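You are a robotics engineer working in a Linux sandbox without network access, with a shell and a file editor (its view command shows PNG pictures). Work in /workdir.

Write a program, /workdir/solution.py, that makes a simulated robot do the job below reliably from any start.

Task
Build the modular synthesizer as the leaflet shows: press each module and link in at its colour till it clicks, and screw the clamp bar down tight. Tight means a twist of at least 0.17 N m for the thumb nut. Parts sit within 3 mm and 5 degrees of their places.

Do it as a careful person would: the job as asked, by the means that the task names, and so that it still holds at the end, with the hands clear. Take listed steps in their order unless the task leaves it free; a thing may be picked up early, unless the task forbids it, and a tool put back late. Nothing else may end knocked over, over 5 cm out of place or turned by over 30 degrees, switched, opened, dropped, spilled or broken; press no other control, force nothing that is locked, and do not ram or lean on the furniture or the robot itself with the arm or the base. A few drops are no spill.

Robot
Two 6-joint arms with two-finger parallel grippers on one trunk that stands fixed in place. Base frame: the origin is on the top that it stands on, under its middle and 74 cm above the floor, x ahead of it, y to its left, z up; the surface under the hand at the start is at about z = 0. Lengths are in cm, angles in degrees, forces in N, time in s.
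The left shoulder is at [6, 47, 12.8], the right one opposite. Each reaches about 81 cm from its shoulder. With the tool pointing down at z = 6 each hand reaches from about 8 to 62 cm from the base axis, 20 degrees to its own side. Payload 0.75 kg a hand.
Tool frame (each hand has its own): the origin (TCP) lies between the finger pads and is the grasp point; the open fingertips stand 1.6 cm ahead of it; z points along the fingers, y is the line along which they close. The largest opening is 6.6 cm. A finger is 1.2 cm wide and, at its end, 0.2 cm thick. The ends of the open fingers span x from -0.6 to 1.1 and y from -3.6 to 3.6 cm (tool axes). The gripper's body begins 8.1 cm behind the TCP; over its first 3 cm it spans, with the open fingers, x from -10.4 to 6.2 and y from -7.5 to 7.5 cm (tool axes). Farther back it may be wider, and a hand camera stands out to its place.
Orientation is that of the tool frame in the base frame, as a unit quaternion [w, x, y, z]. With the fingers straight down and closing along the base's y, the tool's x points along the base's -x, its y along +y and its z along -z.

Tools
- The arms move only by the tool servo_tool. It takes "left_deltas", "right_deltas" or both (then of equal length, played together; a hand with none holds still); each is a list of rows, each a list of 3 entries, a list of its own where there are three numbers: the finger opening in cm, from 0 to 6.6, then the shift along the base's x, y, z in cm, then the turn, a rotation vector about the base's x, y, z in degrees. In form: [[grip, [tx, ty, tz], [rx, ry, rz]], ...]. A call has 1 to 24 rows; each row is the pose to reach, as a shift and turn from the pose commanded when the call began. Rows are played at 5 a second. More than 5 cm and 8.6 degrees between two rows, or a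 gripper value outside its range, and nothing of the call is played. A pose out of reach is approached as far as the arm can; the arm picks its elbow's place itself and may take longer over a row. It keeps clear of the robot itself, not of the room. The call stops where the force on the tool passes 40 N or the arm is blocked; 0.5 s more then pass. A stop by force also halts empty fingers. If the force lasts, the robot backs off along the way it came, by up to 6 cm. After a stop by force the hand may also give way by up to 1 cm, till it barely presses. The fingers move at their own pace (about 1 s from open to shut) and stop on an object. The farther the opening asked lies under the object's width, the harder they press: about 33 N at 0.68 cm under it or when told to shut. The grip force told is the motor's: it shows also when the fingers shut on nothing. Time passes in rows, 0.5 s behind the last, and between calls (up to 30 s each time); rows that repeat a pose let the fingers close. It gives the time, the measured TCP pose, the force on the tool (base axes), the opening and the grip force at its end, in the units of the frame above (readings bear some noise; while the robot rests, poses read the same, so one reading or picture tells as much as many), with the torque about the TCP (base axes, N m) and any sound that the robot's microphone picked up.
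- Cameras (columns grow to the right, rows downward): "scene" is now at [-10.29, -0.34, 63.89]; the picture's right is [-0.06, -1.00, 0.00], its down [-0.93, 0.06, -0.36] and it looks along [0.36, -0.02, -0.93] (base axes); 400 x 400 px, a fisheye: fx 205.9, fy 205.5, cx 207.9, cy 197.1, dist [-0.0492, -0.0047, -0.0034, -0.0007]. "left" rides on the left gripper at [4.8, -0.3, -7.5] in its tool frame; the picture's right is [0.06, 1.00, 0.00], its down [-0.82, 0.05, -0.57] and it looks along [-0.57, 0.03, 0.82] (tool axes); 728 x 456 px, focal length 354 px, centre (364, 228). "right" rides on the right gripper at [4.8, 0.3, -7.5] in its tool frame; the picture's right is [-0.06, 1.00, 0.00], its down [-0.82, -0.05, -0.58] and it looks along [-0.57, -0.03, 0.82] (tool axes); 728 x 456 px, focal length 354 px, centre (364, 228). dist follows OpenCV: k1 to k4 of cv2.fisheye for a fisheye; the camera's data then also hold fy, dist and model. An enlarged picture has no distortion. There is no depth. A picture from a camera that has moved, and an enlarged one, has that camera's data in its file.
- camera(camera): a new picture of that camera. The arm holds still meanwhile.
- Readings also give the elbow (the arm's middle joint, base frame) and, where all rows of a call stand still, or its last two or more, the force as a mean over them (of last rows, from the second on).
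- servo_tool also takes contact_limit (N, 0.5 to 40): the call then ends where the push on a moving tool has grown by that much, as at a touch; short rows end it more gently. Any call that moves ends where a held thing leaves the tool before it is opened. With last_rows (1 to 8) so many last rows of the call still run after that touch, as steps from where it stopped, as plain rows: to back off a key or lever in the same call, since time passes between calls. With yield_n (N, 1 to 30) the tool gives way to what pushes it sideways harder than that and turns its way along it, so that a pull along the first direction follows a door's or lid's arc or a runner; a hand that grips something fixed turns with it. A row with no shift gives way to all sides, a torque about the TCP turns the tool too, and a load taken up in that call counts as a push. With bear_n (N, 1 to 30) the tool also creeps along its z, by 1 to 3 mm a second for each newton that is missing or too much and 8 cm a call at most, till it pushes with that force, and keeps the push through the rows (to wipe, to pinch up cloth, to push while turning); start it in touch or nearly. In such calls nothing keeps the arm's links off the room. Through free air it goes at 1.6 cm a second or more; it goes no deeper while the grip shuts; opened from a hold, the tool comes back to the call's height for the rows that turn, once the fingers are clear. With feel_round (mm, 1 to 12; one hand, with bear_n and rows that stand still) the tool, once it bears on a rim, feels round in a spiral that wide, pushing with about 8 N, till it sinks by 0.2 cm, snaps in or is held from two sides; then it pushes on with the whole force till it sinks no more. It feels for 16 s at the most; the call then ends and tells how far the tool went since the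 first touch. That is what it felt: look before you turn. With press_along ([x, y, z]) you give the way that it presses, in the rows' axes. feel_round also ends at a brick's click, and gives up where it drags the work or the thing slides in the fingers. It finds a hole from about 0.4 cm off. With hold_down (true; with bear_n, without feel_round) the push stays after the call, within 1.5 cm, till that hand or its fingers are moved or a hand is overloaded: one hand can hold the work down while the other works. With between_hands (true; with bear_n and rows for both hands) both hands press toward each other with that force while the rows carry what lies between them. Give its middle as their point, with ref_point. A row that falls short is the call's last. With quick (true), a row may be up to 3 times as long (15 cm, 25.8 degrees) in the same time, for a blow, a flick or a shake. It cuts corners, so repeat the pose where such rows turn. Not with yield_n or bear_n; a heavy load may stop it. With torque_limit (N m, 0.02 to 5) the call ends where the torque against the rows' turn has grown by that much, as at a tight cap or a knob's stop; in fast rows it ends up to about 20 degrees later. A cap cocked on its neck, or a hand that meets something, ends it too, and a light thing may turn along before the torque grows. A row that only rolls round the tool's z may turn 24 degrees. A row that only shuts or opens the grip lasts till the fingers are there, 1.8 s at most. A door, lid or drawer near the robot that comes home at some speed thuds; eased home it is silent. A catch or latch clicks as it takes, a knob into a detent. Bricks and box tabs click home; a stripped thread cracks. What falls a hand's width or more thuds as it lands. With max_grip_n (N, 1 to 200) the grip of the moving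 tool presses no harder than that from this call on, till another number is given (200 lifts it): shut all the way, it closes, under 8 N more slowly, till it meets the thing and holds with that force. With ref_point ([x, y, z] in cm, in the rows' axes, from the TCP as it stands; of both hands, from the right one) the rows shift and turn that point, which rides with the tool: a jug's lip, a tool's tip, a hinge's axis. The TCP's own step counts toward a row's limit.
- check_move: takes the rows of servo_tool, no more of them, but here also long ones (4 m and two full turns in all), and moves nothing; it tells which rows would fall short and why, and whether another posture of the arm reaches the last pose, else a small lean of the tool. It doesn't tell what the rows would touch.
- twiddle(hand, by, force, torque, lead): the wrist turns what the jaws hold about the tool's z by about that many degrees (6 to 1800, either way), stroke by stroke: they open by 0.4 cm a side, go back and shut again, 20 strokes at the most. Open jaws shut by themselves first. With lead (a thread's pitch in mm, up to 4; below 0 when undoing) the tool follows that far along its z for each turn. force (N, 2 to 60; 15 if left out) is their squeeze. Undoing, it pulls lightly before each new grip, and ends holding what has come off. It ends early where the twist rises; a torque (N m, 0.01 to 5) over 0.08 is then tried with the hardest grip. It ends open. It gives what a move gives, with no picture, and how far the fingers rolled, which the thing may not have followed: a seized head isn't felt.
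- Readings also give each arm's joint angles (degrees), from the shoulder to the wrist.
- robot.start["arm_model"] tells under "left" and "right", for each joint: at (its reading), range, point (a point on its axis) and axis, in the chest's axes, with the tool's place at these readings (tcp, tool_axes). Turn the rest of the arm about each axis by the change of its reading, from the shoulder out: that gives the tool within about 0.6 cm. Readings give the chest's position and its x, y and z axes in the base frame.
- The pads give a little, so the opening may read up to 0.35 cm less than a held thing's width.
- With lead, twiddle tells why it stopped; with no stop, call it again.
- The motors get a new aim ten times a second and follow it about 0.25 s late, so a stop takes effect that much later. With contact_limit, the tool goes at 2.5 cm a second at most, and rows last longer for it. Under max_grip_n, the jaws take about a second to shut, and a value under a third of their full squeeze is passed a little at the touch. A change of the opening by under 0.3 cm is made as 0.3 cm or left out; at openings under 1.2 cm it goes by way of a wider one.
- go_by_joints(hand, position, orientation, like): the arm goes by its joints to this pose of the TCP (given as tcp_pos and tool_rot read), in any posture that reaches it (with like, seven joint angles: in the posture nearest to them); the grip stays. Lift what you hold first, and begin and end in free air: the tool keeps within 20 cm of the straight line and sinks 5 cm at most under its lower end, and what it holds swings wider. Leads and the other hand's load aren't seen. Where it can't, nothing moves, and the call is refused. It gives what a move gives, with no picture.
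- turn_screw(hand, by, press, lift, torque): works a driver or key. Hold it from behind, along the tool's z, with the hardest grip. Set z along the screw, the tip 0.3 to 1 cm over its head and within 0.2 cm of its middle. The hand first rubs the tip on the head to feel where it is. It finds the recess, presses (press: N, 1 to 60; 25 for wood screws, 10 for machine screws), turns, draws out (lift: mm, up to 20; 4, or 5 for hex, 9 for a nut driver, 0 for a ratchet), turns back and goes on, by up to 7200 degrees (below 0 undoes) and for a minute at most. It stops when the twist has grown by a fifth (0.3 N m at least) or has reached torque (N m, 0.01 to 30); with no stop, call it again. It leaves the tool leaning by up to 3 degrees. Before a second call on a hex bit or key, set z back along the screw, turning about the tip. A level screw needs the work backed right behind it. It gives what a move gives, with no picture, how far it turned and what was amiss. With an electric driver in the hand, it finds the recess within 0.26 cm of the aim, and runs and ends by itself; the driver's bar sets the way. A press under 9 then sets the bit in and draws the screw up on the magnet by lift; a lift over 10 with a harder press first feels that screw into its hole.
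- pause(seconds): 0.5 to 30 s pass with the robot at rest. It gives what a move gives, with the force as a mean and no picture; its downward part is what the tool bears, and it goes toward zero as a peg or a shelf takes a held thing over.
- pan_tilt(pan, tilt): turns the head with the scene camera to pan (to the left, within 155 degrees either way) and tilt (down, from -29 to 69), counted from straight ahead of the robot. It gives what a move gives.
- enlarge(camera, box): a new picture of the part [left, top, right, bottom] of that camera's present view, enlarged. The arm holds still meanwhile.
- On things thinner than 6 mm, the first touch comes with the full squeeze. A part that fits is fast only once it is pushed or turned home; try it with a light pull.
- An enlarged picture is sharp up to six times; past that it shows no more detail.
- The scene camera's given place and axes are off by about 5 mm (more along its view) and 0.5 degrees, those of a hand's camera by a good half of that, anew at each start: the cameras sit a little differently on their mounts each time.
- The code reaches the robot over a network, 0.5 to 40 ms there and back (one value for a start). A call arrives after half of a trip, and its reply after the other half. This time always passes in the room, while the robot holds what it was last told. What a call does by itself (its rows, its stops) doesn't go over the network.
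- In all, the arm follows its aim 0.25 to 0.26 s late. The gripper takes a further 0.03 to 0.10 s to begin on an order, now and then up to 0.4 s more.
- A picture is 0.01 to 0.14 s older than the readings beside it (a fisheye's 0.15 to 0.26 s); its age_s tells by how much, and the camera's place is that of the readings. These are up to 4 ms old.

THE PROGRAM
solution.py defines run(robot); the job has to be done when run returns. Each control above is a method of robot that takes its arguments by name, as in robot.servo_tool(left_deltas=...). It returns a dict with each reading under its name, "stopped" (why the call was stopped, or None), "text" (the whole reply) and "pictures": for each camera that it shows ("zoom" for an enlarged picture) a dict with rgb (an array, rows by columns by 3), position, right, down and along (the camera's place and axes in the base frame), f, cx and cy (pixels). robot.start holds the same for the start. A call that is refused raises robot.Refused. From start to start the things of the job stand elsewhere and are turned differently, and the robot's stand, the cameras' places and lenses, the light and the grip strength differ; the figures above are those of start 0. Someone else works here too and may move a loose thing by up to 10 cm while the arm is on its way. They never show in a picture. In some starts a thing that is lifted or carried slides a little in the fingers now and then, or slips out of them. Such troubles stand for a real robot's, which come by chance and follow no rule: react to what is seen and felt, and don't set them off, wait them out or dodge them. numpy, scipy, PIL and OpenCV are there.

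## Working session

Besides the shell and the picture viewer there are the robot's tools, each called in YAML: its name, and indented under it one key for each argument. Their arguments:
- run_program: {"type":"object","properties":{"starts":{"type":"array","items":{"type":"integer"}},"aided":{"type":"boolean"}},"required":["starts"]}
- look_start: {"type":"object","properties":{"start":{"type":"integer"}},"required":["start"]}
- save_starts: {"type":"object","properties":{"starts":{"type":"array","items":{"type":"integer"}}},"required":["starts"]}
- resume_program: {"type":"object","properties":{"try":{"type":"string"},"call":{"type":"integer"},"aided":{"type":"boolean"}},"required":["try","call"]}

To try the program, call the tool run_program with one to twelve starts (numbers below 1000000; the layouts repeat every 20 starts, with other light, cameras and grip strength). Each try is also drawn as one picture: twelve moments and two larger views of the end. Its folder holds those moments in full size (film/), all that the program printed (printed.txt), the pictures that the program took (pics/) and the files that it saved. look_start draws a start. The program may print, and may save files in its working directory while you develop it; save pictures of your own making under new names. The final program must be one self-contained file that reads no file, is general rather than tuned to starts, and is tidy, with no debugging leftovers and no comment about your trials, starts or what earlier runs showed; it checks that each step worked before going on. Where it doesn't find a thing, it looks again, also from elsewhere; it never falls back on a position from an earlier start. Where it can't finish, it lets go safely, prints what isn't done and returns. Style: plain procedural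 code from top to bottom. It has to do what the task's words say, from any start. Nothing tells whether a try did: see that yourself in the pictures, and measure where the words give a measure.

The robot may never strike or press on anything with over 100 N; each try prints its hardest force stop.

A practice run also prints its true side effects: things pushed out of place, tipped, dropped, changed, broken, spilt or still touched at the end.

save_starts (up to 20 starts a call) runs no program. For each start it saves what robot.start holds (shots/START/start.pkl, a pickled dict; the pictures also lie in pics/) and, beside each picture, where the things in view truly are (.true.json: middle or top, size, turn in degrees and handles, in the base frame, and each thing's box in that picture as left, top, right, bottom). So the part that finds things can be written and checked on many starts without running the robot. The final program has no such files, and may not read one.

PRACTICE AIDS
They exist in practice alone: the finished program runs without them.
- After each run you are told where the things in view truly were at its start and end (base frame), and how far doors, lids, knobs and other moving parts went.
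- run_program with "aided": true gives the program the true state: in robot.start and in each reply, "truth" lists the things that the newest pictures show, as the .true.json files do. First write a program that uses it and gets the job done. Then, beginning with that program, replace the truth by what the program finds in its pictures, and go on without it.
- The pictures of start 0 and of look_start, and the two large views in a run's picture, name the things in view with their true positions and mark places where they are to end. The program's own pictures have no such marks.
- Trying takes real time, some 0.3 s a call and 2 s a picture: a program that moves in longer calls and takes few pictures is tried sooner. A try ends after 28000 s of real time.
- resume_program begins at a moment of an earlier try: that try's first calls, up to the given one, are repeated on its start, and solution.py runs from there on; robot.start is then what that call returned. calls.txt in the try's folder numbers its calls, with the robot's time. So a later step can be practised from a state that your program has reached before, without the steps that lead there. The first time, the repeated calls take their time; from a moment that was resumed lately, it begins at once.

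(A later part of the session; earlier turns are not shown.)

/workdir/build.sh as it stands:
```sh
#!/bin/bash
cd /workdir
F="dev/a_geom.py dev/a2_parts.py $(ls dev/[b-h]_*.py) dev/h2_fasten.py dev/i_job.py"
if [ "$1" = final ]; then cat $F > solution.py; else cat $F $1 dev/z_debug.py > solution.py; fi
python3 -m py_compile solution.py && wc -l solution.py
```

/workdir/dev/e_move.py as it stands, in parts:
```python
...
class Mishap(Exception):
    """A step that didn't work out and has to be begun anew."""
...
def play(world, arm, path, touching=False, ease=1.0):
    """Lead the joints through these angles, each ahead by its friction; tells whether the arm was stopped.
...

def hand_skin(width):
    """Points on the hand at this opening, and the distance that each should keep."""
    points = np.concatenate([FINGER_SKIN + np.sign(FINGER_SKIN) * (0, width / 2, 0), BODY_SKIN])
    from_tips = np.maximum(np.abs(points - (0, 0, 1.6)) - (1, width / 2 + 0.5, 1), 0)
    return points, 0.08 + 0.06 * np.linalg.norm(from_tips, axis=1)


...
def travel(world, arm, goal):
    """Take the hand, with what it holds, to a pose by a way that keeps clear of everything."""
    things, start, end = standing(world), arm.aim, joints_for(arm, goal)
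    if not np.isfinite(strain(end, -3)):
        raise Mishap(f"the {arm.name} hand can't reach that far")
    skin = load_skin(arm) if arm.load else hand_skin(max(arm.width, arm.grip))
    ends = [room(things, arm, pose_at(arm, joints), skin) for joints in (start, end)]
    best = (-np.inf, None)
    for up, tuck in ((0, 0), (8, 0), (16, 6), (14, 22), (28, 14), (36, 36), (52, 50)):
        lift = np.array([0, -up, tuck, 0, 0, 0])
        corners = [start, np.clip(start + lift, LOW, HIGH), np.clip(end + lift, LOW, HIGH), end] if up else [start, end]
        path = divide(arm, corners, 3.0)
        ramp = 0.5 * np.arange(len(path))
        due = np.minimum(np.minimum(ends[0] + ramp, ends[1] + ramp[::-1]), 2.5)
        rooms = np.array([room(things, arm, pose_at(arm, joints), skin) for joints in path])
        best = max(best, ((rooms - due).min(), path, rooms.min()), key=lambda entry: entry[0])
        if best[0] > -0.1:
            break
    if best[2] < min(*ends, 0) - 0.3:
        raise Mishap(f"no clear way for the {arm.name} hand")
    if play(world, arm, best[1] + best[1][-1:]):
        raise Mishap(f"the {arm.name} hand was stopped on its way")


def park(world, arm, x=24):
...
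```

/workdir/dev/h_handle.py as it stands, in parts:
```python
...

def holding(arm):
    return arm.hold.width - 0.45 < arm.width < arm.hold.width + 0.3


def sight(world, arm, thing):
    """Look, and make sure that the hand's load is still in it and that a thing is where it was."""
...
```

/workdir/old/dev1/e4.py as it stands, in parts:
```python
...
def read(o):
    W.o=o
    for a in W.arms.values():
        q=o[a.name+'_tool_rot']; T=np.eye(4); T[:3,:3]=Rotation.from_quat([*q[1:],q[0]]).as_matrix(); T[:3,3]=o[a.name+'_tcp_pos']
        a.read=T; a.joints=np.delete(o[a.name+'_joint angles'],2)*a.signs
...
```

run_program:
  starts: [100,101,102,103,104,105,106,107,108,109,110,111]

```text
start 100: the program ran to its end; ended at 1640 s after 1334 calls; force stops 0; side effects: none; picture: runs/028_start100/film.png
truly, at the start (base frame, cm): synthesizer case middle [33.3, 2.9, 4.5], turned -90.0 degrees; clamp bar middle [20.8, -17.6, 2.4], turned -90.0 degrees; orange oscillator module middle [36.3, -26.0, 2.9], turned -144.0 degrees; purple filter module middle [35.4, 20.5, 2.9], turned 75.0 degrees; white amplifier module middle [38.8, 30.6, 2.9], turned 56.0 degrees; pink output module middle [31.6, -12.4, 2.9], turned 98.0 degrees; thumb nut middle [14.4, 8.0, 0.8], turned -151.0 degrees; red shorting link middle [9.7, 20.0, 0.6], turned 174.0 degrees; blue shorting link middle [10.6, 25.8, 0.6], turned 124.0 degrees; yellow kids t-shirt middle [31.2, 47.7, 2.7], its own corners (two of the hem, then the upper outer ends) [[24.3, 49.2, 0.1], [37.8, 58.7, 0.7], [38.8, 45.0, 0.2], [31.0, 46.4, 0.1]], the middle of its top edge [37.4, 44.9, 0.6], 20% lying open; synthesizer kit board middle [30.8, 2.9, 1.0], turned -90.0 degrees; synthesizer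 leaflet middle [54.5, -0.9, 13.3], turned -90.0 degrees; stickers stock case middle [73.5, -25.0, 4.0], turned 0.0 degrees
truly, at the end (base frame, cm): synthesizer case middle [32.8, 3.1, 4.5], turned -89.0 degrees; clamp bar middle [38.5, 3.1, 6.1], turned 91.0 degrees; orange oscillator module middle [32.7, 8.6, 4.9], turned -89.0 degrees; purple filter module middle [32.8, 4.9, 4.9], turned -89.0 degrees; white amplifier module middle [32.9, 1.2, 4.9], turned -89.0 degrees; pink output module middle [32.9, -2.5, 4.9], turned -89.0 degrees; thumb nut middle [38.4, 12.2, 7.3], turned -46.0 degrees; thumb nut middle [38.7, -5.8, 7.3], turned -20.0 degrees; red shorting link middle [28.0, 6.7, 6.9], turned 89.0 degrees; yellow shorting link middle [28.1, 3.0, 6.9], turned -88.0 degrees; blue shorting link middle [28.2, -0.7, 6.9], turned 89.0 degrees; yellow kids t-shirt middle [31.2, 47.7, 2.7], its own corners (two of the hem, then the upper outer ends) [[24.3, 49.2, 0.1], [37.8, 58.7, 0.7], [38.8, 45.0, 0.2], [31.0, 46.4, 0.1]], the middle of its top edge [37.4, 44.9, 0.6], 20% lying open
left thumb nut: tight at 0.32 N m
right thumb nut: tight at 0.25 N m
All parts are fitted.
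! calls 1334 cpu 110

start 101: the program ran to its end; ended at 1485 s after 1191 calls; force stops 0; side effects: none; picture: runs/028_start101/film.png
truly, at the start (base frame, cm): synthesizer case middle [33.3, 2.9, 4.5], turned -90.0 degrees; clamp bar middle [20.8, -17.6, 2.4], turned -90.0 degrees; orange oscillator module middle [39.2, -27.7, 2.9], turned -168.0 degrees; purple filter module middle [34.3, 19.9, 4.1], turned -92.0 degrees; white amplifier module middle [35.1, 32.2, 2.9], turned -96.0 degrees; pink output module middle [34.3, -14.1, 4.1], turned -93.0 degrees; thumb nut middle [14.3, -6.9, 0.8], turned -117.0 degrees; thumb nut middle [13.1, 5.6, 0.8], turned -75.0 degrees; red shorting link middle [16.8, 22.6, 0.9], turned -45.0 degrees; yellow shorting link middle [18.5, 17.0, 1.7], turned 144.0 degrees; blue shorting link middle [30.7, 25.5, 1.7], turned 107.0 degrees; synthesizer kit board middle [30.8, 2.9, 1.0], turned -90.0 degrees; synthesizer leaflet middle [53.9, 2.9, 13.3], turned -90.0 degrees; yellow kids t-shirt middle [31.2, 47.7, 2.7], its own corners (two of the hem, then the upper outer ends) [[24.3, 49.2, 0.1], [37.8, 58.7, 0.7], [38.8, 45.0, 0.2], [31.0, 46.4, 0.1]], the middle of its top edge [37.4, 44.9, 0.6], 20% lying open
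truly, at the end (base frame, cm): synthesizer case middle [33.1, 3.2, 4.5], turned -89.0 degrees; clamp bar middle [38.9, 3.4, 6.1], turned 91.0 degrees; orange oscillator module middle [33.0, 8.7, 4.9], turned -89.0 degrees; purple filter module middle [33.1, 5.0, 4.9], turned -88.0 degrees; white amplifier module middle [33.2, 1.3, 4.9], turned -88.0 degrees; pink output module middle [33.3, -2.4, 4.9], turned -89.0 degrees; thumb nut middle [38.6, 12.3, 7.3], turned -1.0 degrees; thumb nut middle [39.1, -5.7, 7.3], turned 96.0 degrees; red shorting link middle [28.4, 6.7, 6.9], turned 90.0 degrees; yellow shorting link middle [28.5, 3.0, 6.9], turned 89.0 degrees; blue shorting link middle [28.5, -0.7, 6.9], turned 91.0 degrees; yellow kids t-shirt middle [31.2, 47.7, 2.7], its own corners (two of the hem, then the upper outer ends) [[24.3, 49.2, 0.1], [37.8, 58.7, 0.7], [38.8, 45.0, 0.2], [31.0, 46.4, 0.1]], the middle of its top edge [37.4, 44.9, 0.6], 20% lying open
left thumb nut: tight at 0.25 N m
right thumb nut: tight at 0.31 N m
All parts are fitted.
! calls 1191 cpu 97

start 102: the program ran to its end; ended at 1407 s after 1184 calls; force stops 0; side effects: none; picture: runs/028_start102/film.png
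truly, at the start (base frame, cm): synthesizer case middle [33.3, 2.9, 4.5], turned -90.0 degrees; clamp bar middle [20.8, -17.6, 2.4], turned -90.0 degrees; orange oscillator module middle [32.9, -30.5, 2.8], turned -64.0 degrees; purple filter module middle [34.3, 19.9, 4.1], turned -92.0 degrees; white amplifier module middle [34.3, 28.4, 4.1], turned -88.0 degrees; pink output module middle [34.3, -14.1, 4.1], turned -93.0 degrees; thumb nut middle [13.4, 9.1, 0.8], turned -69.0 degrees; red shorting link middle [7.5, 21.3, 0.6], turned -63.0 degrees; yellow shorting link middle [12.9, 15.5, 0.6], turned -111.0 degrees; blue shorting link middle [19.1, 26.8, 1.7], turned -161.0 degrees; synthesizer kit board middle [30.8, 2.9, 1.0], turned -90.0 degrees; synthesizer leaflet middle [53.9, 2.9, 13.3], turned -90.0 degrees; yellow kids t-shirt middle [31.2, 47.7, 2.7], its own corners (two of the hem, then the upper outer ends) [[24.3, 49.2, 0.1], [37.8, 58.7, 0.7], [38.8, 45.0, 0.2], [31.0, 46.4, 0.1]], the middle of its top edge [37.4, 44.9, 0.6], 20% lying open
truly, at the end (base frame, cm): synthesizer case middle [33.2, 3.1, 4.5], turned -89.0 degrees; clamp bar middle [38.9, 3.2, 6.1], turned 91.0 degrees; orange oscillator module middle [33.1, 8.7, 4.9], turned -89.0 degrees; purple filter module middle [33.1, 5.0, 4.9], turned -89.0 degrees; white amplifier module middle [33.2, 1.3, 4.9], turned -89.0 degrees; pink output module middle [33.3, -2.4, 4.9], turned -89.0 degrees; thumb nut middle [39.1, -5.7, 7.3], turned 98.0 degrees; thumb nut middle [38.7, 12.3, 7.3], turned -85.0 degrees; red shorting link middle [28.4, 6.7, 6.9], turned 89.0 degrees; yellow shorting link middle [28.5, 3.0, 6.9], turned 91.0 degrees; blue shorting link middle [28.6, -0.7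, 6.9], turned 89.0 degrees; yellow kids t-shirt middle [31.2, 47.7, 2.7], its own corners (two of the hem, then the upper outer ends) [[24.3, 49.2, 0.1], [37.8, 58.7, 0.7], [38.8, 45.0, 0.2], [31.0, 46.4, 0.1]], the middle of its top edge [37.4, 44.9, 0.6], 20% lying open
left thumb nut: tight at 0.39 N m
right thumb nut: tight at 0.26 N m
All parts are fitted.
! calls 1184 cpu 87

start 103: the program ran to its end; ended at 1592 s after 1252 calls; force stops 0; side effects: none; picture: runs/028_start103/film.png
truly, at the start (base frame, cm): synthesizer case middle [33.3, -7.1, 4.5], turned -90.0 degrees; clamp bar middle [20.8, -27.6, 2.4], turned -90.0 degrees; orange oscillator module middle [30.3, -38.3, 2.9], turned 54.0 degrees; purple filter module middle [34.3, 9.9, 4.1], turned -92.0 degrees; white amplifier module middle [36.2, 16.1, 2.9], turned 98.0 degrees; pink output module middle [35.4, -27.9, 2.9], turned 78.0 degrees; thumb nut middle [14.4, -23.9, 0.8], turned 47.0 degrees; blue shorting link middle [14.5, 27.6, 0.6], turned -56.0 degrees; synthesizer kit board middle [30.8, -7.1, 1.0], turned -90.0 degrees; synthesizer leaflet middle [54.2, -8.6, 13.3], turned -89.0 degrees; yellow kids t-shirt middle [31.2, 37.7, 2.7], its own corners (two of the hem, then the upper outer ends) [[24.3, 39.2, 0.1], [37.8, 48.7, 0.7], [38.8, 35.0, 0.2], [31.0, 36.4, 0.1]], the middle of its top edge [37.4, 34.9, 0.6], 20% lying open
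truly, at the end (base frame, cm): synthesizer case middle [33.0, -6.8, 4.5], turned -87.0 degrees; clamp bar middle [38.7, -6.5, 6.1], turned 93.0 degrees; orange oscillator module middle [32.7, -1.2, 4.9], turned -88.0 degrees; purple filter module middle [32.9, -4.9, 4.9], turned -87.0 degrees; white amplifier module middle [33.1, -8.6, 4.9], turned -87.0 degrees; pink output module middle [33.2, -12.3, 4.9], turned -87.0 degrees; thumb nut middle [39.1, -15.5, 7.3], turned -25.0 degrees; thumb nut middle [38.2, 2.5, 7.3], turned 24.0 degrees; red shorting link middle [28.1, -3.3, 6.9], turned 91.0 degrees; yellow shorting link middle [28.3, -7.0, 6.9], turned -88.0 degrees; blue shorting link middle [28.5, -10.7, 6.9], turned 92.0 degrees; yellow kids t-shirt middle [31.2, 37.7, 2.7], its own corners (two of the hem, then the upper outer ends) [[24.3, 39.2, 0.1], [37.8, 48.7, 0.7], [38.8, 35.0, 0.2], [31.0, 36.4, 0.1]], the middle of its top edge [37.4, 34.9, 0.6], 20% lying open
left thumb nut: tight at 0.30 N m
right thumb nut: tight at 0.33 N m
All parts are fitted.
! calls 1252 cpu 104

start 104: the program ran to its end; ended at 1624 s after 1277 calls; force stops 0; side effects: none; picture: runs/028_start104/film.png
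truly, at the start (base frame, cm): synthesizer case middle [33.3, -7.1, 4.5], turned -90.0 degrees; clamp bar middle [20.8, -27.6, 2.4], turned -90.0 degrees; orange oscillator module middle [25.2, -39.4, 2.9], turned -1.0 degrees; purple filter module middle [34.3, 9.9, 4.1], turned -92.0 degrees; white amplifier module middle [36.5, 20.1, 2.9], turned 75.0 degrees; pink output module middle [32.7, -21.6, 2.9], turned 84.0 degrees; red shorting link middle [11.6, 17.8, 0.6], turned 147.0 degrees; blue shorting link middle [19.3, 23.9, 1.7], turned -15.0 degrees; synthesizer kit board middle [30.8, -7.1, 1.0], turned -90.0 degrees; synthesizer leaflet middle [54.8, -4.8, 13.3], turned -90.0 degrees; yellow kids t-shirt middle [31.2, 37.7, 2.7], its own corners (two of the hem, then the upper outer ends) [[24.3, 39.2, 0.1], [37.8, 48.7, 0.7], [38.8, 35.0, 0.2], [31.0, 36.4, 0.1]], the middle of its top edge [37.4, 34.9, 0.6], 20% lying open
truly, at the end (base frame, cm): synthesizer case middle [33.0, -6.9, 4.5], turned -88.0 degrees; clamp bar middle [38.6, -6.8, 6.1], turned 91.0 degrees; orange oscillator module middle [32.8, -1.3, 4.9], turned -89.0 degrees; purple filter module middle [32.9, -5.0, 4.9], turned -88.0 degrees; white amplifier module middle [33.0, -8.7, 4.9], turned -88.0 degrees; pink output module middle [33.2, -12.4, 4.9], turned -88.0 degrees; thumb nut middle [38.4, 2.3, 7.3], turned 10.0 degrees; thumb nut middle [38.9, -15.7, 7.3], turned 101.0 degrees; red shorting link middle [28.2, -3.3, 6.9], turned 91.0 degrees; yellow shorting link middle [28.3, -7.0, 6.9], turned -88.0 degrees; blue shorting link middle [28.4, -10.7, 6.9], turned 90.0 degrees; yellow kids t-shirt middle [31.2, 37.7, 2.7], its own corners (two of the hem, then the upper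 outer ends) [[24.3, 39.2, 0.1], [37.8, 48.7, 0.7], [38.8, 35.0, 0.2], [31.0, 36.4, 0.1]], the middle of its top edge [37.4, 34.9, 0.6], 20% lying open
pink module: the pink module isn't where it was
left thumb nut: tight at 0.28 N m
right thumb nut: tight at 0.27 N m
blue link: a finger has met it
All parts are fitted.
! calls 1277 cpu 105

start 105: the program ran to its end; ended at 1596 s after 1276 calls; force stops 0; side effects: none; picture: runs/028_start105/film.png
truly, at the start (base frame, cm): synthesizer case middle [33.3, -7.1, 4.5], turned -90.0 degrees; clamp bar middle [20.8, -27.6, 2.4], turned -90.0 degrees; orange oscillator module middle [36.0, -35.0, 2.9], turned 147.0 degrees; purple filter module middle [34.1, 11.9, 2.9], turned -83.0 degrees; white amplifier module middle [34.3, 18.4, 4.1], turned -88.0 degrees; pink output module middle [34.3, -24.1, 4.1], turned -93.0 degrees; red shorting link middle [24.3, 13.1, 1.7], turned -90.0 degrees; yellow shorting link middle [8.9, 6.6, 0.6], turned -96.0 degrees; blue shorting link middle [21.3, 23.8, 1.7], turned 14.0 degrees; synthesizer kit board middle [30.8, -7.1, 1.0], turned -90.0 degrees; synthesizer leaflet middle [54.6, -6.5, 13.3], turned -91.0 degrees; yellow kids t-shirt middle [31.2, 37.7, 2.7], its own corners (two of the hem, then the upper outer ends) [[24.3, 39.2, 0.1], [37.8, 48.7, 0.7], [38.8, 35.0, 0.2], [31.0, 36.4, 0.1]], the middle of its top edge [37.4, 34.9, 0.6], 20% lying open
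truly, at the end (base frame, cm): synthesizer case middle [33.0, -6.9, 4.5], turned -89.0 degrees; clamp bar middle [38.7, -6.9, 6.1], turned 91.0 degrees; orange oscillator module middle [32.9, -1.4, 4.9], turned -88.0 degrees; purple filter module middle [33.0, -5.1, 4.9], turned -89.0 degrees; white amplifier module middle [33.0, -8.8, 4.9], turned -89.0 degrees; pink output module middle [33.1, -12.5, 4.9], turned -89.0 degrees; thumb nut middle [38.5, 2.2, 7.3], turned -7.0 degrees; thumb nut middle [38.9, -15.8, 7.3], turned 74.0 degrees; red shorting link middle [28.2, -3.4, 6.9], turned 90.0 degrees; yellow shorting link middle [28.3, -7.1, 6.9], turned 91.0 degrees; blue shorting link middle [28.4, -10.7, 6.9], turned 89.0 degrees; yellow kids t-shirt middle [31.2, 37.7, 2.7], its own corners (two of the hem, then the upper outer ends) [[24.3, 39.2, 0.1], [37.8, 48.7, 0.7], [38.8, 35.0, 0.2], [31.0, 36.4, 0.1]], the middle of its top edge [37.4, 34.9, 0.6], 20% lying open
left thumb nut: tight at 0.26 N m
right thumb nut: tight at 0.26 N m
All parts are fitted.
! calls 1276 cpu 102

start 106: the program ran to its end; ended at 1569 s after 1260 calls; force stops 0; side effects: none; picture: runs/028_start106/film.png
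truly, at the start (base frame, cm): synthesizer case middle [33.3, 2.9, 4.5], turned -90.0 degrees; clamp bar middle [20.8, -17.6, 2.4], turned -90.0 degrees; orange oscillator module middle [27.8, -26.2, 2.9], turned 168.0 degrees; purple filter module middle [34.3, 19.9, 4.1], turned -92.0 degrees; white amplifier module middle [32.6, 31.0, 2.9], turned -82.0 degrees; pink output module middle [31.2, -10.9, 2.9], turned -93.0 degrees; thumb nut middle [14.3, -12.2, 0.8], turned -105.0 degrees; red shorting link middle [19.9, 25.4, 1.7], turned 2.0 degrees; yellow shorting link middle [12.3, 15.3, 0.6], turned -174.0 degrees; blue shorting link middle [8.7, 25.1, 0.6], turned -123.0 degrees; synthesizer kit board middle [30.8, 2.9, 1.0], turned -90.0 degrees; synthesizer leaflet middle [53.9, 2.9, 13.3], turned -90.0 degrees; yellow kids t-shirt middle [31.2, 47.7, 2.7], its own corners (two of the hem, then the upper outer ends) [[24.3, 49.2, 0.1], [37.8, 58.7, 0.7], [38.8, 45.0, 0.2], [31.0, 46.4, 0.1]], the middle of its top edge [37.4, 44.9, 0.6], 20% lying open
truly, at the end (base frame, cm): synthesizer case middle [33.2, 2.9, 4.5], turned -90.0 degrees; clamp bar middle [38.9, 2.7, 6.1], turned 89.0 degrees; orange oscillator module middle [33.3, 8.4, 4.9], turned -91.0 degrees; purple filter module middle [33.2, 4.7, 4.9], turned -90.0 degrees; white amplifier module middle [33.2, 1.0, 4.9], turned -91.0 degrees; pink output module middle [33.2, -2.7, 4.9], turned -91.0 degrees; thumb nut middle [39.0, 11.8, 7.3], turned -65.0 degrees; thumb nut middle [38.9, -6.2, 7.3], turned 162.0 degrees; red shorting link middle [28.5, 6.6, 6.9], turned 89.0 degrees; yellow shorting link middle [28.5, 2.9, 6.9], turned 88.0 degrees; blue shorting link middle [28.5, -0.8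, 6.9], turned 88.0 degrees; yellow kids t-shirt middle [31.2, 47.7, 2.7], its own corners (two of the hem, then the upper outer ends) [[24.3, 49.2, 0.1], [37.8, 58.7, 0.7], [38.8, 45.0, 0.2], [31.0, 46.4, 0.1]], the middle of its top edge [37.4, 44.9, 0.6], 20% lying open
left thumb nut: the left hand was stopped on its way
left thumb nut: tight at 0.29 N m
right thumb nut: tight at 0.28 N m
All parts are fitted.
! calls 1260 cpu 109

start 107: the program ran to its end; ended at 1524 s after 1242 calls; force stops 0; side effects: none; picture: runs/028_start107/film.png
truly, at the start (base frame, cm): synthesizer case middle [33.3, 2.9, 4.5], turned -90.0 degrees; clamp bar middle [20.8, -17.6, 2.4], turned -90.0 degrees; orange oscillator module middle [32.4, -28.0, 2.9], turned 44.0 degrees; purple filter module middle [34.3, 19.9, 4.1], turned -92.0 degrees; white amplifier module middle [35.9, 27.4, 2.9], turned 81.0 degrees; pink output module middle [34.3, -14.1, 4.1], turned -93.0 degrees; red shorting link middle [7.3, 20.0, 0.6], turned -126.0 degrees; yellow shorting link middle [16.1, 17.9, 0.6], turned 160.0 degrees; blue shorting link middle [4.8, 28.2, 0.6], turned 78.0 degrees; synthesizer kit board middle [30.8, 2.9, 1.0], turned -90.0 degrees; synthesizer leaflet middle [54.2, 1.6, 13.3], turned -89.0 degrees; yellow kids t-shirt middle [31.2, 47.7, 2.7], its own corners (two of the hem, then the upper outer ends) [[24.3, 49.2, 0.1], [37.8, 58.7, 0.7], [38.8, 45.0, 0.2], [31.0, 46.4, 0.1]], the middle of its top edge [37.4, 44.9, 0.6], 20% lying open
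truly, at the end (base frame, cm): synthesizer case middle [33.2, 2.9, 4.5], turned -90.0 degrees; clamp bar middle [38.9, 3.0, 6.1], turned 90.0 degrees; orange oscillator module middle [33.2, 8.5, 4.9], turned -91.0 degrees; purple filter module middle [33.2, 4.8, 4.9], turned -90.0 degrees; white amplifier module middle [33.2, 1.1, 4.9], turned -90.0 degrees; pink output module middle [33.2, -2.6, 4.9], turned -90.0 degrees; thumb nut middle [38.9, 11.9, 7.3], turned 0.0 degrees; thumb nut middle [38.9, -6.1, 7.3], turned 62.0 degrees; red shorting link middle [28.5, 6.7, 6.9], turned 90.0 degrees; yellow shorting link middle [28.5, 3.0, 6.9], turned 88.0 degrees; blue shorting link middle [28.5, -0.8, 6.9], turned 88.0 degrees; yellow kids t-shirt middle [31.2, 47.7, 2.7], its own corners (two of the hem, then the upper outer ends) [[24.3, 49.2, 0.1], [37.8, 58.7, 0.7], [38.8, 45.0, 0.2], [31.0, 46.4, 0.1]], the middle of its top edge [37.4, 44.9, 0.6], 20% lying open
left thumb nut: tight at 0.28 N m
right thumb nut: tight at 0.29 N m
All parts are fitted.
! calls 1242 cpu 102

start 108: the program ran to its end; ended at 1530 s after 1259 calls; force stops 0; side effects: none; picture: runs/028_start108/film.png
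truly, at the start (base frame, cm): synthesizer case middle [33.3, -7.1, 4.5], turned -90.0 degrees; clamp bar middle [20.8, -27.6, 2.4], turned -90.0 degrees; orange oscillator module middle [37.8, -35.8, 2.9], turned 140.0 degrees; purple filter module middle [34.3, 9.9, 4.1], turned -92.0 degrees; white amplifier module middle [37.7, 20.3, 2.9], turned 65.0 degrees; pink output module middle [34.3, -24.1, 4.1], turned -93.0 degrees; thumb nut middle [12.0, -6.3, 0.8], turned 121.0 degrees; yellow shorting link middle [12.0, 6.3, 0.6], turned -108.0 degrees; blue shorting link middle [17.2, 20.7, 1.2], turned 33.0 degrees; synthesizer kit board middle [30.8, -7.1, 1.0], turned -90.0 degrees; synthesizer leaflet middle [53.9, -7.1, 13.3], turned -90.0 degrees; yellow kids t-shirt middle [31.2, 37.7, 2.7], its own corners (two of the hem, then the upper outer ends) [[24.3, 39.2, 0.1], [37.8, 48.7, 0.7], [38.8, 35.0, 0.2], [31.0, 36.4, 0.1]], the middle of its top edge [37.4, 34.9, 0.6], 20% lying open
truly, at the end (base frame, cm): synthesizer case middle [33.1, -7.0, 4.5], turned -89.0 degrees; clamp bar middle [38.7, -7.0, 6.1], turned -89.0 degrees; orange oscillator module middle [33.0, -1.5, 4.9], turned -89.0 degrees; purple filter module middle [33.1, -5.2, 4.9], turned -89.0 degrees; white amplifier module middle [33.1, -8.9, 4.9], turned -89.0 degrees; pink output module middle [33.2, -12.6, 4.9], turned -89.0 degrees; thumb nut middle [38.9, -15.9, 7.3], turned 33.0 degrees; thumb nut middle [38.7, 2.1, 7.3], turned 93.0 degrees; red shorting link middle [28.4, -3.4, 6.9], turned 89.0 degrees; yellow shorting link middle [28.4, -7.1, 6.9], turned 91.0 degrees; blue shorting link middle [28.5, -10.8, 6.9], turned 90.0 degrees; yellow kids t-shirt middle [31.2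, 37.7, 2.7], its own corners (two of the hem, then the upper outer ends) [[24.3, 39.2, 0.1], [37.8, 48.7, 0.7], [38.8, 35.0, 0.2], [31.0, 36.4, 0.1]], the middle of its top edge [37.4, 34.9, 0.6], 20% lying open
pink module: the pink module isn't where it was
left thumb nut: tight at 0.28 N m
right thumb nut: tight at 0.36 N m
All parts are fitted.
! calls 1259 cpu 98

start 109: the program ran to its end; ended at 1665 s after 1315 calls; force stops 0; side effects: none; picture: runs/028_start109/film.png
truly, at the start (base frame, cm): synthesizer case middle [33.3, -7.1, 4.5], turned -90.0 degrees; clamp bar middle [20.8, -27.6, 2.4], turned -90.0 degrees; orange oscillator module middle [34.3, -35.3, 2.9], turned -136.0 degrees; purple filter module middle [34.3, 9.9, 4.1], turned -92.0 degrees; white amplifier module middle [34.3, 18.4, 4.1], turned -88.0 degrees; pink output module middle [29.8, -24.4, 2.9], turned 73.0 degrees; thumb nut middle [15.0, -14.0, 0.8], turned -74.0 degrees; thumb nut middle [16.7, -20.6, 0.8], turned -68.0 degrees; yellow shorting link middle [6.3, 5.8, 0.6], turned -164.0 degrees; blue shorting link middle [18.8, 23.1, 1.7], turned 145.0 degrees; synthesizer kit board middle [30.8, -7.1, 1.0], turned -90.0 degrees; synthesizer leaflet middle [54.7, 2.9, 13.3], turned -91.0 degrees; yellow kids t-shirt middle [31.2, 37.7, 2.7], its own corners (two of the hem, then the upper outer ends) [[24.3, 39.2, 0.1], [37.8, 48.7, 0.7], [38.8, 35.0, 0.2], [31.0, 36.4, 0.1]], the middle of its top edge [37.4, 34.9, 0.6], 20% lying open
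truly, at the end (base frame, cm): synthesizer case middle [33.2, -7.0, 4.5], turned -90.0 degrees; clamp bar middle [38.8, -7.0, 6.1], turned 90.0 degrees; orange oscillator module middle [33.2, -1.5, 4.9], turned -90.0 degrees; purple filter module middle [33.2, -5.2, 4.9], turned -90.0 degrees; white amplifier module middle [33.2, -8.9, 4.9], turned -90.0 degrees; pink output module middle [33.3, -12.6, 4.9], turned -90.0 degrees; thumb nut middle [39.0, -16.0, 7.3], turned 120.0 degrees; thumb nut middle [38.9, 2.0, 7.3], turned 112.0 degrees; red shorting link middle [28.5, -3.3, 6.9], turned 89.0 degrees; yellow shorting link middle [28.5, -7.0, 6.9], turned 88.0 degrees; blue shorting link middle [28.5, -10.7, 6.9], turned 92.0 degrees; yellow kids t-shirt middle [31.2, 37.7, 2.7], its own corners (two of the hem, then the upper outer ends) [[24.3, 39.2, 0.1], [37.8, 48.7, 0.7], [38.8, 35.0, 0.2], [31.0, 36.4, 0.1]], the middle of its top edge [37.4, 34.9, 0.6], 20% lying open
pink module: the pink module isn't where it was
left thumb nut: tight at 0.27 N m
right thumb nut: tight at 0.34 N m
All parts are fitted.
! calls 1315 cpu 101

start 110: the program ran to its end; ended at 1611 s after 1309 calls; force stops 0; side effects: none; picture: runs/028_start110/film.png
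truly, at the start (base frame, cm): synthesizer case middle [33.3, -2.1, 4.5], turned -90.0 degrees; clamp bar middle [20.8, -22.6, 2.4], turned -90.0 degrees; orange oscillator module middle [40.6, -33.1, 2.9], turned -151.0 degrees; purple filter module middle [35.6, 12.4, 2.9], turned -97.0 degrees; white amplifier module middle [35.9, 28.4, 2.9], turned -81.0 degrees; pink output module middle [34.4, -16.7, 2.9], turned -89.0 degrees; thumb nut middle [12.6, 7.4, 0.8], turned 83.0 degrees; thumb nut middle [11.9, 0.4, 0.8], turned 66.0 degrees; red shorting link middle [19.6, 18.8, 1.7], turned -55.0 degrees; yellow shorting link middle [13.7, 12.9, 0.6], turned 100.0 degrees; blue shorting link middle [14.1, 23.1, 0.6], turned 10.0 degrees; synthesizer kit board middle [30.8, -2.1, 1.0], turned -90.0 degrees; synthesizer leaflet middle [53.9, -2.1, 13.3], turned -90.0 degrees; yellow kids t-shirt middle [31.2, 42.7, 2.7], its own corners (two of the hem, then the upper outer ends) [[24.3, 44.2, 0.1], [37.8, 53.7, 0.7], [38.8, 40.0, 0.2], [31.0, 41.4, 0.1]], the middle of its top edge [37.4, 39.9, 0.6], 20% lying open
truly, at the end (base frame, cm): synthesizer case middle [33.2, -2.0, 4.5], turned -89.0 degrees; clamp bar middle [38.9, -1.9, 6.1], turned 90.0 degrees; orange oscillator module middle [33.1, 3.6, 4.9], turned -90.0 degrees; purple filter module middle [33.2, -0.1, 4.9], turned -89.0 degrees; white amplifier module middle [33.2, -3.8, 4.9], turned -89.0 degrees; pink output module middle [33.3, -7.5, 4.9], turned -89.0 degrees; thumb nut middle [38.8, 7.1, 7.3], turned -171.0 degrees; thumb nut middle [39.0, -10.9, 7.3], turned -91.0 degrees; red shorting link middle [28.4, 1.7, 6.9], turned 90.0 degrees; yellow shorting link middle [28.5, -2.0,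 6.9], turned 92.0 degrees; blue shorting link middle [28.5, -5.7, 6.9], turned 88.0 degrees; yellow kids t-shirt middle [31.2, 42.7, 2.7], its own corners (two of the hem, then the upper outer ends) [[24.3, 44.2, 0.1], [37.8, 53.7, 0.7], [38.8, 40.0, 0.2], [31.0, 41.4, 0.1]], the middle of its top edge [37.4, 39.9, 0.6], 20% lying open
left thumb nut: tight at 0.25 N m
right thumb nut: tight at 0.28 N m
All parts are fitted.
! calls 1309 cpu 109

start 111: the program ran to its end; ended at 1405 s after 1137 calls; force stops 0; side effects: none; picture: runs/028_start111/film.png
truly, at the start (base frame, cm): synthesizer case middle [33.3, 2.9, 4.5], turned -90.0 degrees; clamp bar middle [20.8, -17.6, 2.4], turned -90.0 degrees; orange oscillator module middle [37.1, -25.1, 2.9], turned -152.0 degrees; purple filter module middle [34.3, 19.9, 4.1], turned -92.0 degrees; white amplifier module middle [34.3, 28.4, 4.1], turned -88.0 degrees; pink output module middle [34.3, -14.1, 4.1], turned -93.0 degrees; thumb nut middle [15.1, 10.9, 0.8], turned 110.0 degrees; thumb nut middle [17.3, -8.4, 1.0], turned -90.0 degrees; red shorting link middle [17.0, 24.1, 0.9], turned -111.0 degrees; yellow shorting link middle [17.7, 16.9, 1.2], turned 65.0 degrees; blue shorting link middle [9.5, 19.8, 0.6], turned -57.0 degrees; synthesizer kit board middle [30.8, 2.9, 1.0], turned -90.0 degrees; yellow kids t-shirt middle [31.2, 47.7, 2.7], its own corners (two of the hem, then the upper outer ends) [[24.3, 49.2, 0.1], [37.8, 58.7, 0.7], [38.8, 45.0, 0.2], [31.0, 46.4, 0.1]], the middle of its top edge [37.4, 44.9, 0.6], 20% lying open; synthesizer leaflet middle [53.9, 2.9, 13.3], turned -90.0 degrees
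truly, at the end (base frame, cm): synthesizer case middle [32.9, 3.1, 4.5], turned -88.0 degrees; clamp bar middle [38.6, 3.4, 6.1], turned 92.0 degrees; orange oscillator module middle [32.7, 8.7, 4.9], turned -88.0 degrees; purple filter module middle [32.8, 5.0, 4.9], turned -88.0 degrees; white amplifier module middle [33.0, 1.3, 4.9], turned -87.0 degrees; pink output module middle [33.1, -2.4, 4.9], turned -88.0 degrees; thumb nut middle [38.3, 12.3, 7.3], turned 94.0 degrees; thumb nut middle [39.0, -5.7, 7.3], turned 122.0 degrees; red shorting link middle [28.1, 6.6, 6.9], turned 91.0 degrees; yellow shorting link middle [28.2, 2.9, 6.9], turned 91.0 degrees; blue shorting link middle [28.4, -0.8, 6.9], turned 89.0 degrees; yellow kids t-shirt middle [31.2, 47.7, 2.7], its own corners (two of the hem, then the upper outer ends) [[24.3, 49.2, 0.1], [37.8, 58.7, 0.7], [38.8, 45.0, 0.2], [31.0, 46.4, 0.1]], the middle of its top edge [37.4, 44.9, 0.6], 20% lying open
pink module: the pink module isn't where it was
left thumb nut: tight at 0.29 N m
right thumb nut: tight at 0.29 N m
All parts are fitted.
! calls 1137 cpu 90
```

```bash
cd /workdir && grep -n -B14 -A6 "stopped on its way" runs/028_start106/log.txt | cut -c1-260 | head -50; echo; grep -n "True" runs/028_start106/moves.txt | cut -c1-500; echo ----; grep -n -B8 -A3 "a finger has met it" runs/028_start104/log.txt | cut -c1-260 | head -30
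```

```text
190-[447 542s]       LOWER left thumb nut -0.06 [0.1  0.14] F 4.6
191-[449 544s]     locate  left thumb nut
192-[449 544s]       inspect  left thumb nut
193-[456 562s]         look left err [ 0.82  0.24 -0.34 -3.21 -0.05  1.03  0.28 -0.21  0.07] | left thumb nut 53/0.96
194-[456 562s]         relief 0.03
195-[456 562s]         hunt left thumb nut 34 [12.93 -0.01  0.85] tilt 1 53/0.94/0.99
196-[456 562s]         relief 0.03
197-[456 562s]     plan l w2.5 l0 (1/0) from [12.94  0.02 -0.04] t1 to [39.33 11.38  7.22]
198-[456 562s]     pick  left thumb nut 
199-[461 570s]       look left err [ 0.94  0.21 -0.33 -3.12 -0.    1.07  0.36 -0.22  0.07] | case 77/0.56; left thumb nut 67/0.93
200-[468 577s]       look left err [ 0.97  0.2  -0.33 -3.12 -0.    1.09  0.38 -0.22  0.07] | case 20/0.00; left thumb nut 49/0.69 | carried [-0.09 -0.   -0.29  0.29 -1.64 -0.1 ] w 2.3 like 0.95
201-[468 577s]     range left (np.float64(-165.0), np.float64(155.0))
202-[468 577s]     insert  left 
203-[469 580s]          reply servo_tool ['heard: thud', 'stopped in row 7 (left hand): the held thing left the tool; the commanded pose is now the measured one']
204:[469 580s]       MISHAP the left hand was stopped on its way
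205:[469 580s]     MISHAP the left hand was stopped on its way
206:[469 580s]   left thumb nut: the left hand was stopped on its way
207-[469 580s]   recover 
208-[469 580s]     survey 
209-[479 590s]     find left thumb nut True (array([17.37,  8.19,  1.35]), 41, '')
210-[479 590s]   carry  left thumb nut 
211-[479 590s]     locate  left thumb nut
212-[479 590s]       inspect  left thumb nut

335:[469] l n27 q [-76.94  20.58  81.96   3.16  71.07 -95.89] want [ 35.16  -4.83 -10.81  -1.01  11.61 -82.44] left [ 29.23   4.47  -9.19  -0.79   9.79 -68.62] = [21.31 11.    0.97 -1.43  5.57 98.2 ] F [ 0.6 -1.6  1.8] w 0.0 True ['heard: thud', 'stopped in row 7 (left hand): the held thing left the tool; the commanded pose is now the measured one']
----
309-[1009 1286s]         look left err [ 0.65 -0.04  0.09 -1.87 -0.3   1.91  0.19 -0.37  0.13] | blue link 65/0.91; red link 42/1.00
310-[1009 1286s]         hunt blue link 33 [19.44 23.35  1.79] tilt 89 67/0.82/0.94
311-[1009 1286s]     plan r w3.0 l40 (49/40) from [19.62 24.03  1.79] t89 to [ 28.8  -11.06   6.82]
312-[1009 1286s]     pick  blue link 
313-[1019 1310s]       look right err [-0.27 -0.32 -0.07  2.24  0.3  -1.25  1.06 -0.71 -0.05] | blue link 61/1.00
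314-[1025 1316s]       settle left [-0.02  0.07  0.38  0.19  0.27  0.01] [ 2.2 12.8 -3.3]
315-[1026 1316s]       look right err [-0.25 -0.32 -0.03  2.3   0.24 -1.24  1.09 -0.7  -0.04] | blue link 51/0.98
316-[1033 1322s]       look right err [-0.23 -0.33  0.    2.32  0.23 -1.23  1.11 -0.71 -0.04] | blue link 54/0.98
317:[1034 1323s]       MISHAP a finger has met it
318:[1034 1323s]     MISHAP a finger has met it
319:[1034 1323s]   blue link: a finger has met it
320-[1034 1323s]   recover 
321-[1035 1325s]     survey 
322-[1046 1339s]   carry  blue link 
```

View /workdir/runs/028_start106/film.png

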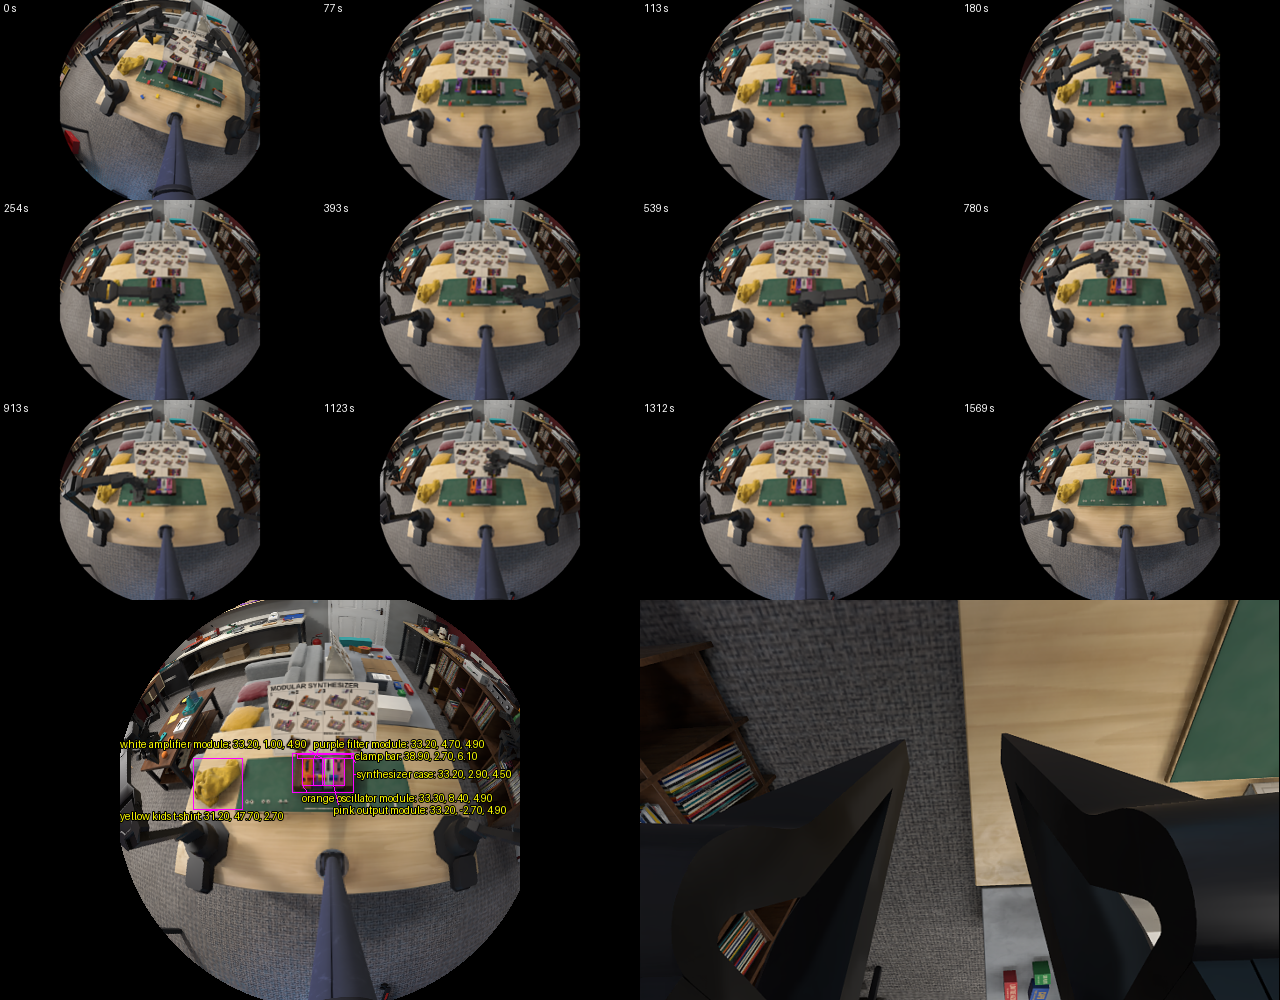

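```bash
cd /workdir && python3 - <<'E'
p='/workdir/dev/e_move.py'; s=open(p).read()
a='''    if play(world, arm, best[1] + best[1][-1:]):
        raise Mishap(f"the {arm.name} hand was stopped on its way")
'''
b='''    if play(world, arm, best[1] + best[1][-1:]):
        dropped = arm.load and not holding(arm)
        raise Mishap("it has slipped out of the fingers" if dropped else f"the {arm.name} hand was stopped on its way")
'''
assert a in s; s=s.replace(a,b)
h='''def holding(arm):
    return arm.hold.width - 0.45 < arm.width < arm.hold.width + 0.3


'''
s=s.replace("def hand_skin(width):", h+"def hand_skin(width):")
open(p,'w').write(s)
p='/workdir/dev/h_handle.py'; s=open(p).read(); assert h in s; open(p,'w').write(s.replace(h,''))
E
./build.sh final && grep -c '.\{121,\}' solution.py; grep -nE "open\(|imwrite|pickle|truth|DBG|sleep|print\(" solution.py; grep -nE '^\s*#|  # ' solution.py | grep -v -- '-----' | cut -c1-150; cp solution.py old/final_v1.py; md5sum solution.py
```

```text
1888 solution.py
0
1709:    print(f"{part.name}: tight at {max(twists):.2f} N m")
1782:            print(f"Getting its bearings: {trouble}")
1844:            print(f"{part.name}: {trouble}")
1888:    print("Not done: " + ", ".join(left) if left else "All parts are fitted.")
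171:# In the leaflet's order, which is also that of the bays: each module's jack colours and the places of its knobs.
259:# A finger's bulk, what it may hide from its camera, and its tip as that camera sees it.
267:# How a part rests on a level surface, and how many of these ways, from the first on, are usual.
278:# Turns that leave a part looking the same.
286:# Turns that leave a part looking much the same, but the wrong way round.
311:# colour: hue, its tolerance, least and most saturation, least and most brightness
596:# kind: the least area of a patch of its colour and the height at which such patches lie
851:STIFFNESS = np.array([50, 260, 230, 30, 70, 11])  # of the joints, in N m a radian
1058:# Spreads of an arm's errors: at the start, and by how much they change over a long move.
1290:# By how much the fingers open wider than a part: as a rule, and what may be chosen from to pick it up.
1293:# kind: how far above its seat a part is let go, and how far it has to be lifted to come clear
1297:# kind: how much wider than the part the fingers open at its seat
1454:# kind: a part that stops this far above its place has caught on an edge; from this height on it is in far enough
1457:# kind: how far short of its place a part is aimed, along the hand camera's view
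1459:# Shifts for further tries: along the hand camera's view, where it judges worst, and across it.
1586:THREAD, LEAD = 0.58, 0.1  # how far a nut has to go down its stud, and how far it goes in a turn
1587:TIGHT, AIMED_TWIST, RESISTING = 0.17, 0.25, 0.07  # N m
8f5968bd82b185b6f8d5de1d6de00acd  solution.py
```

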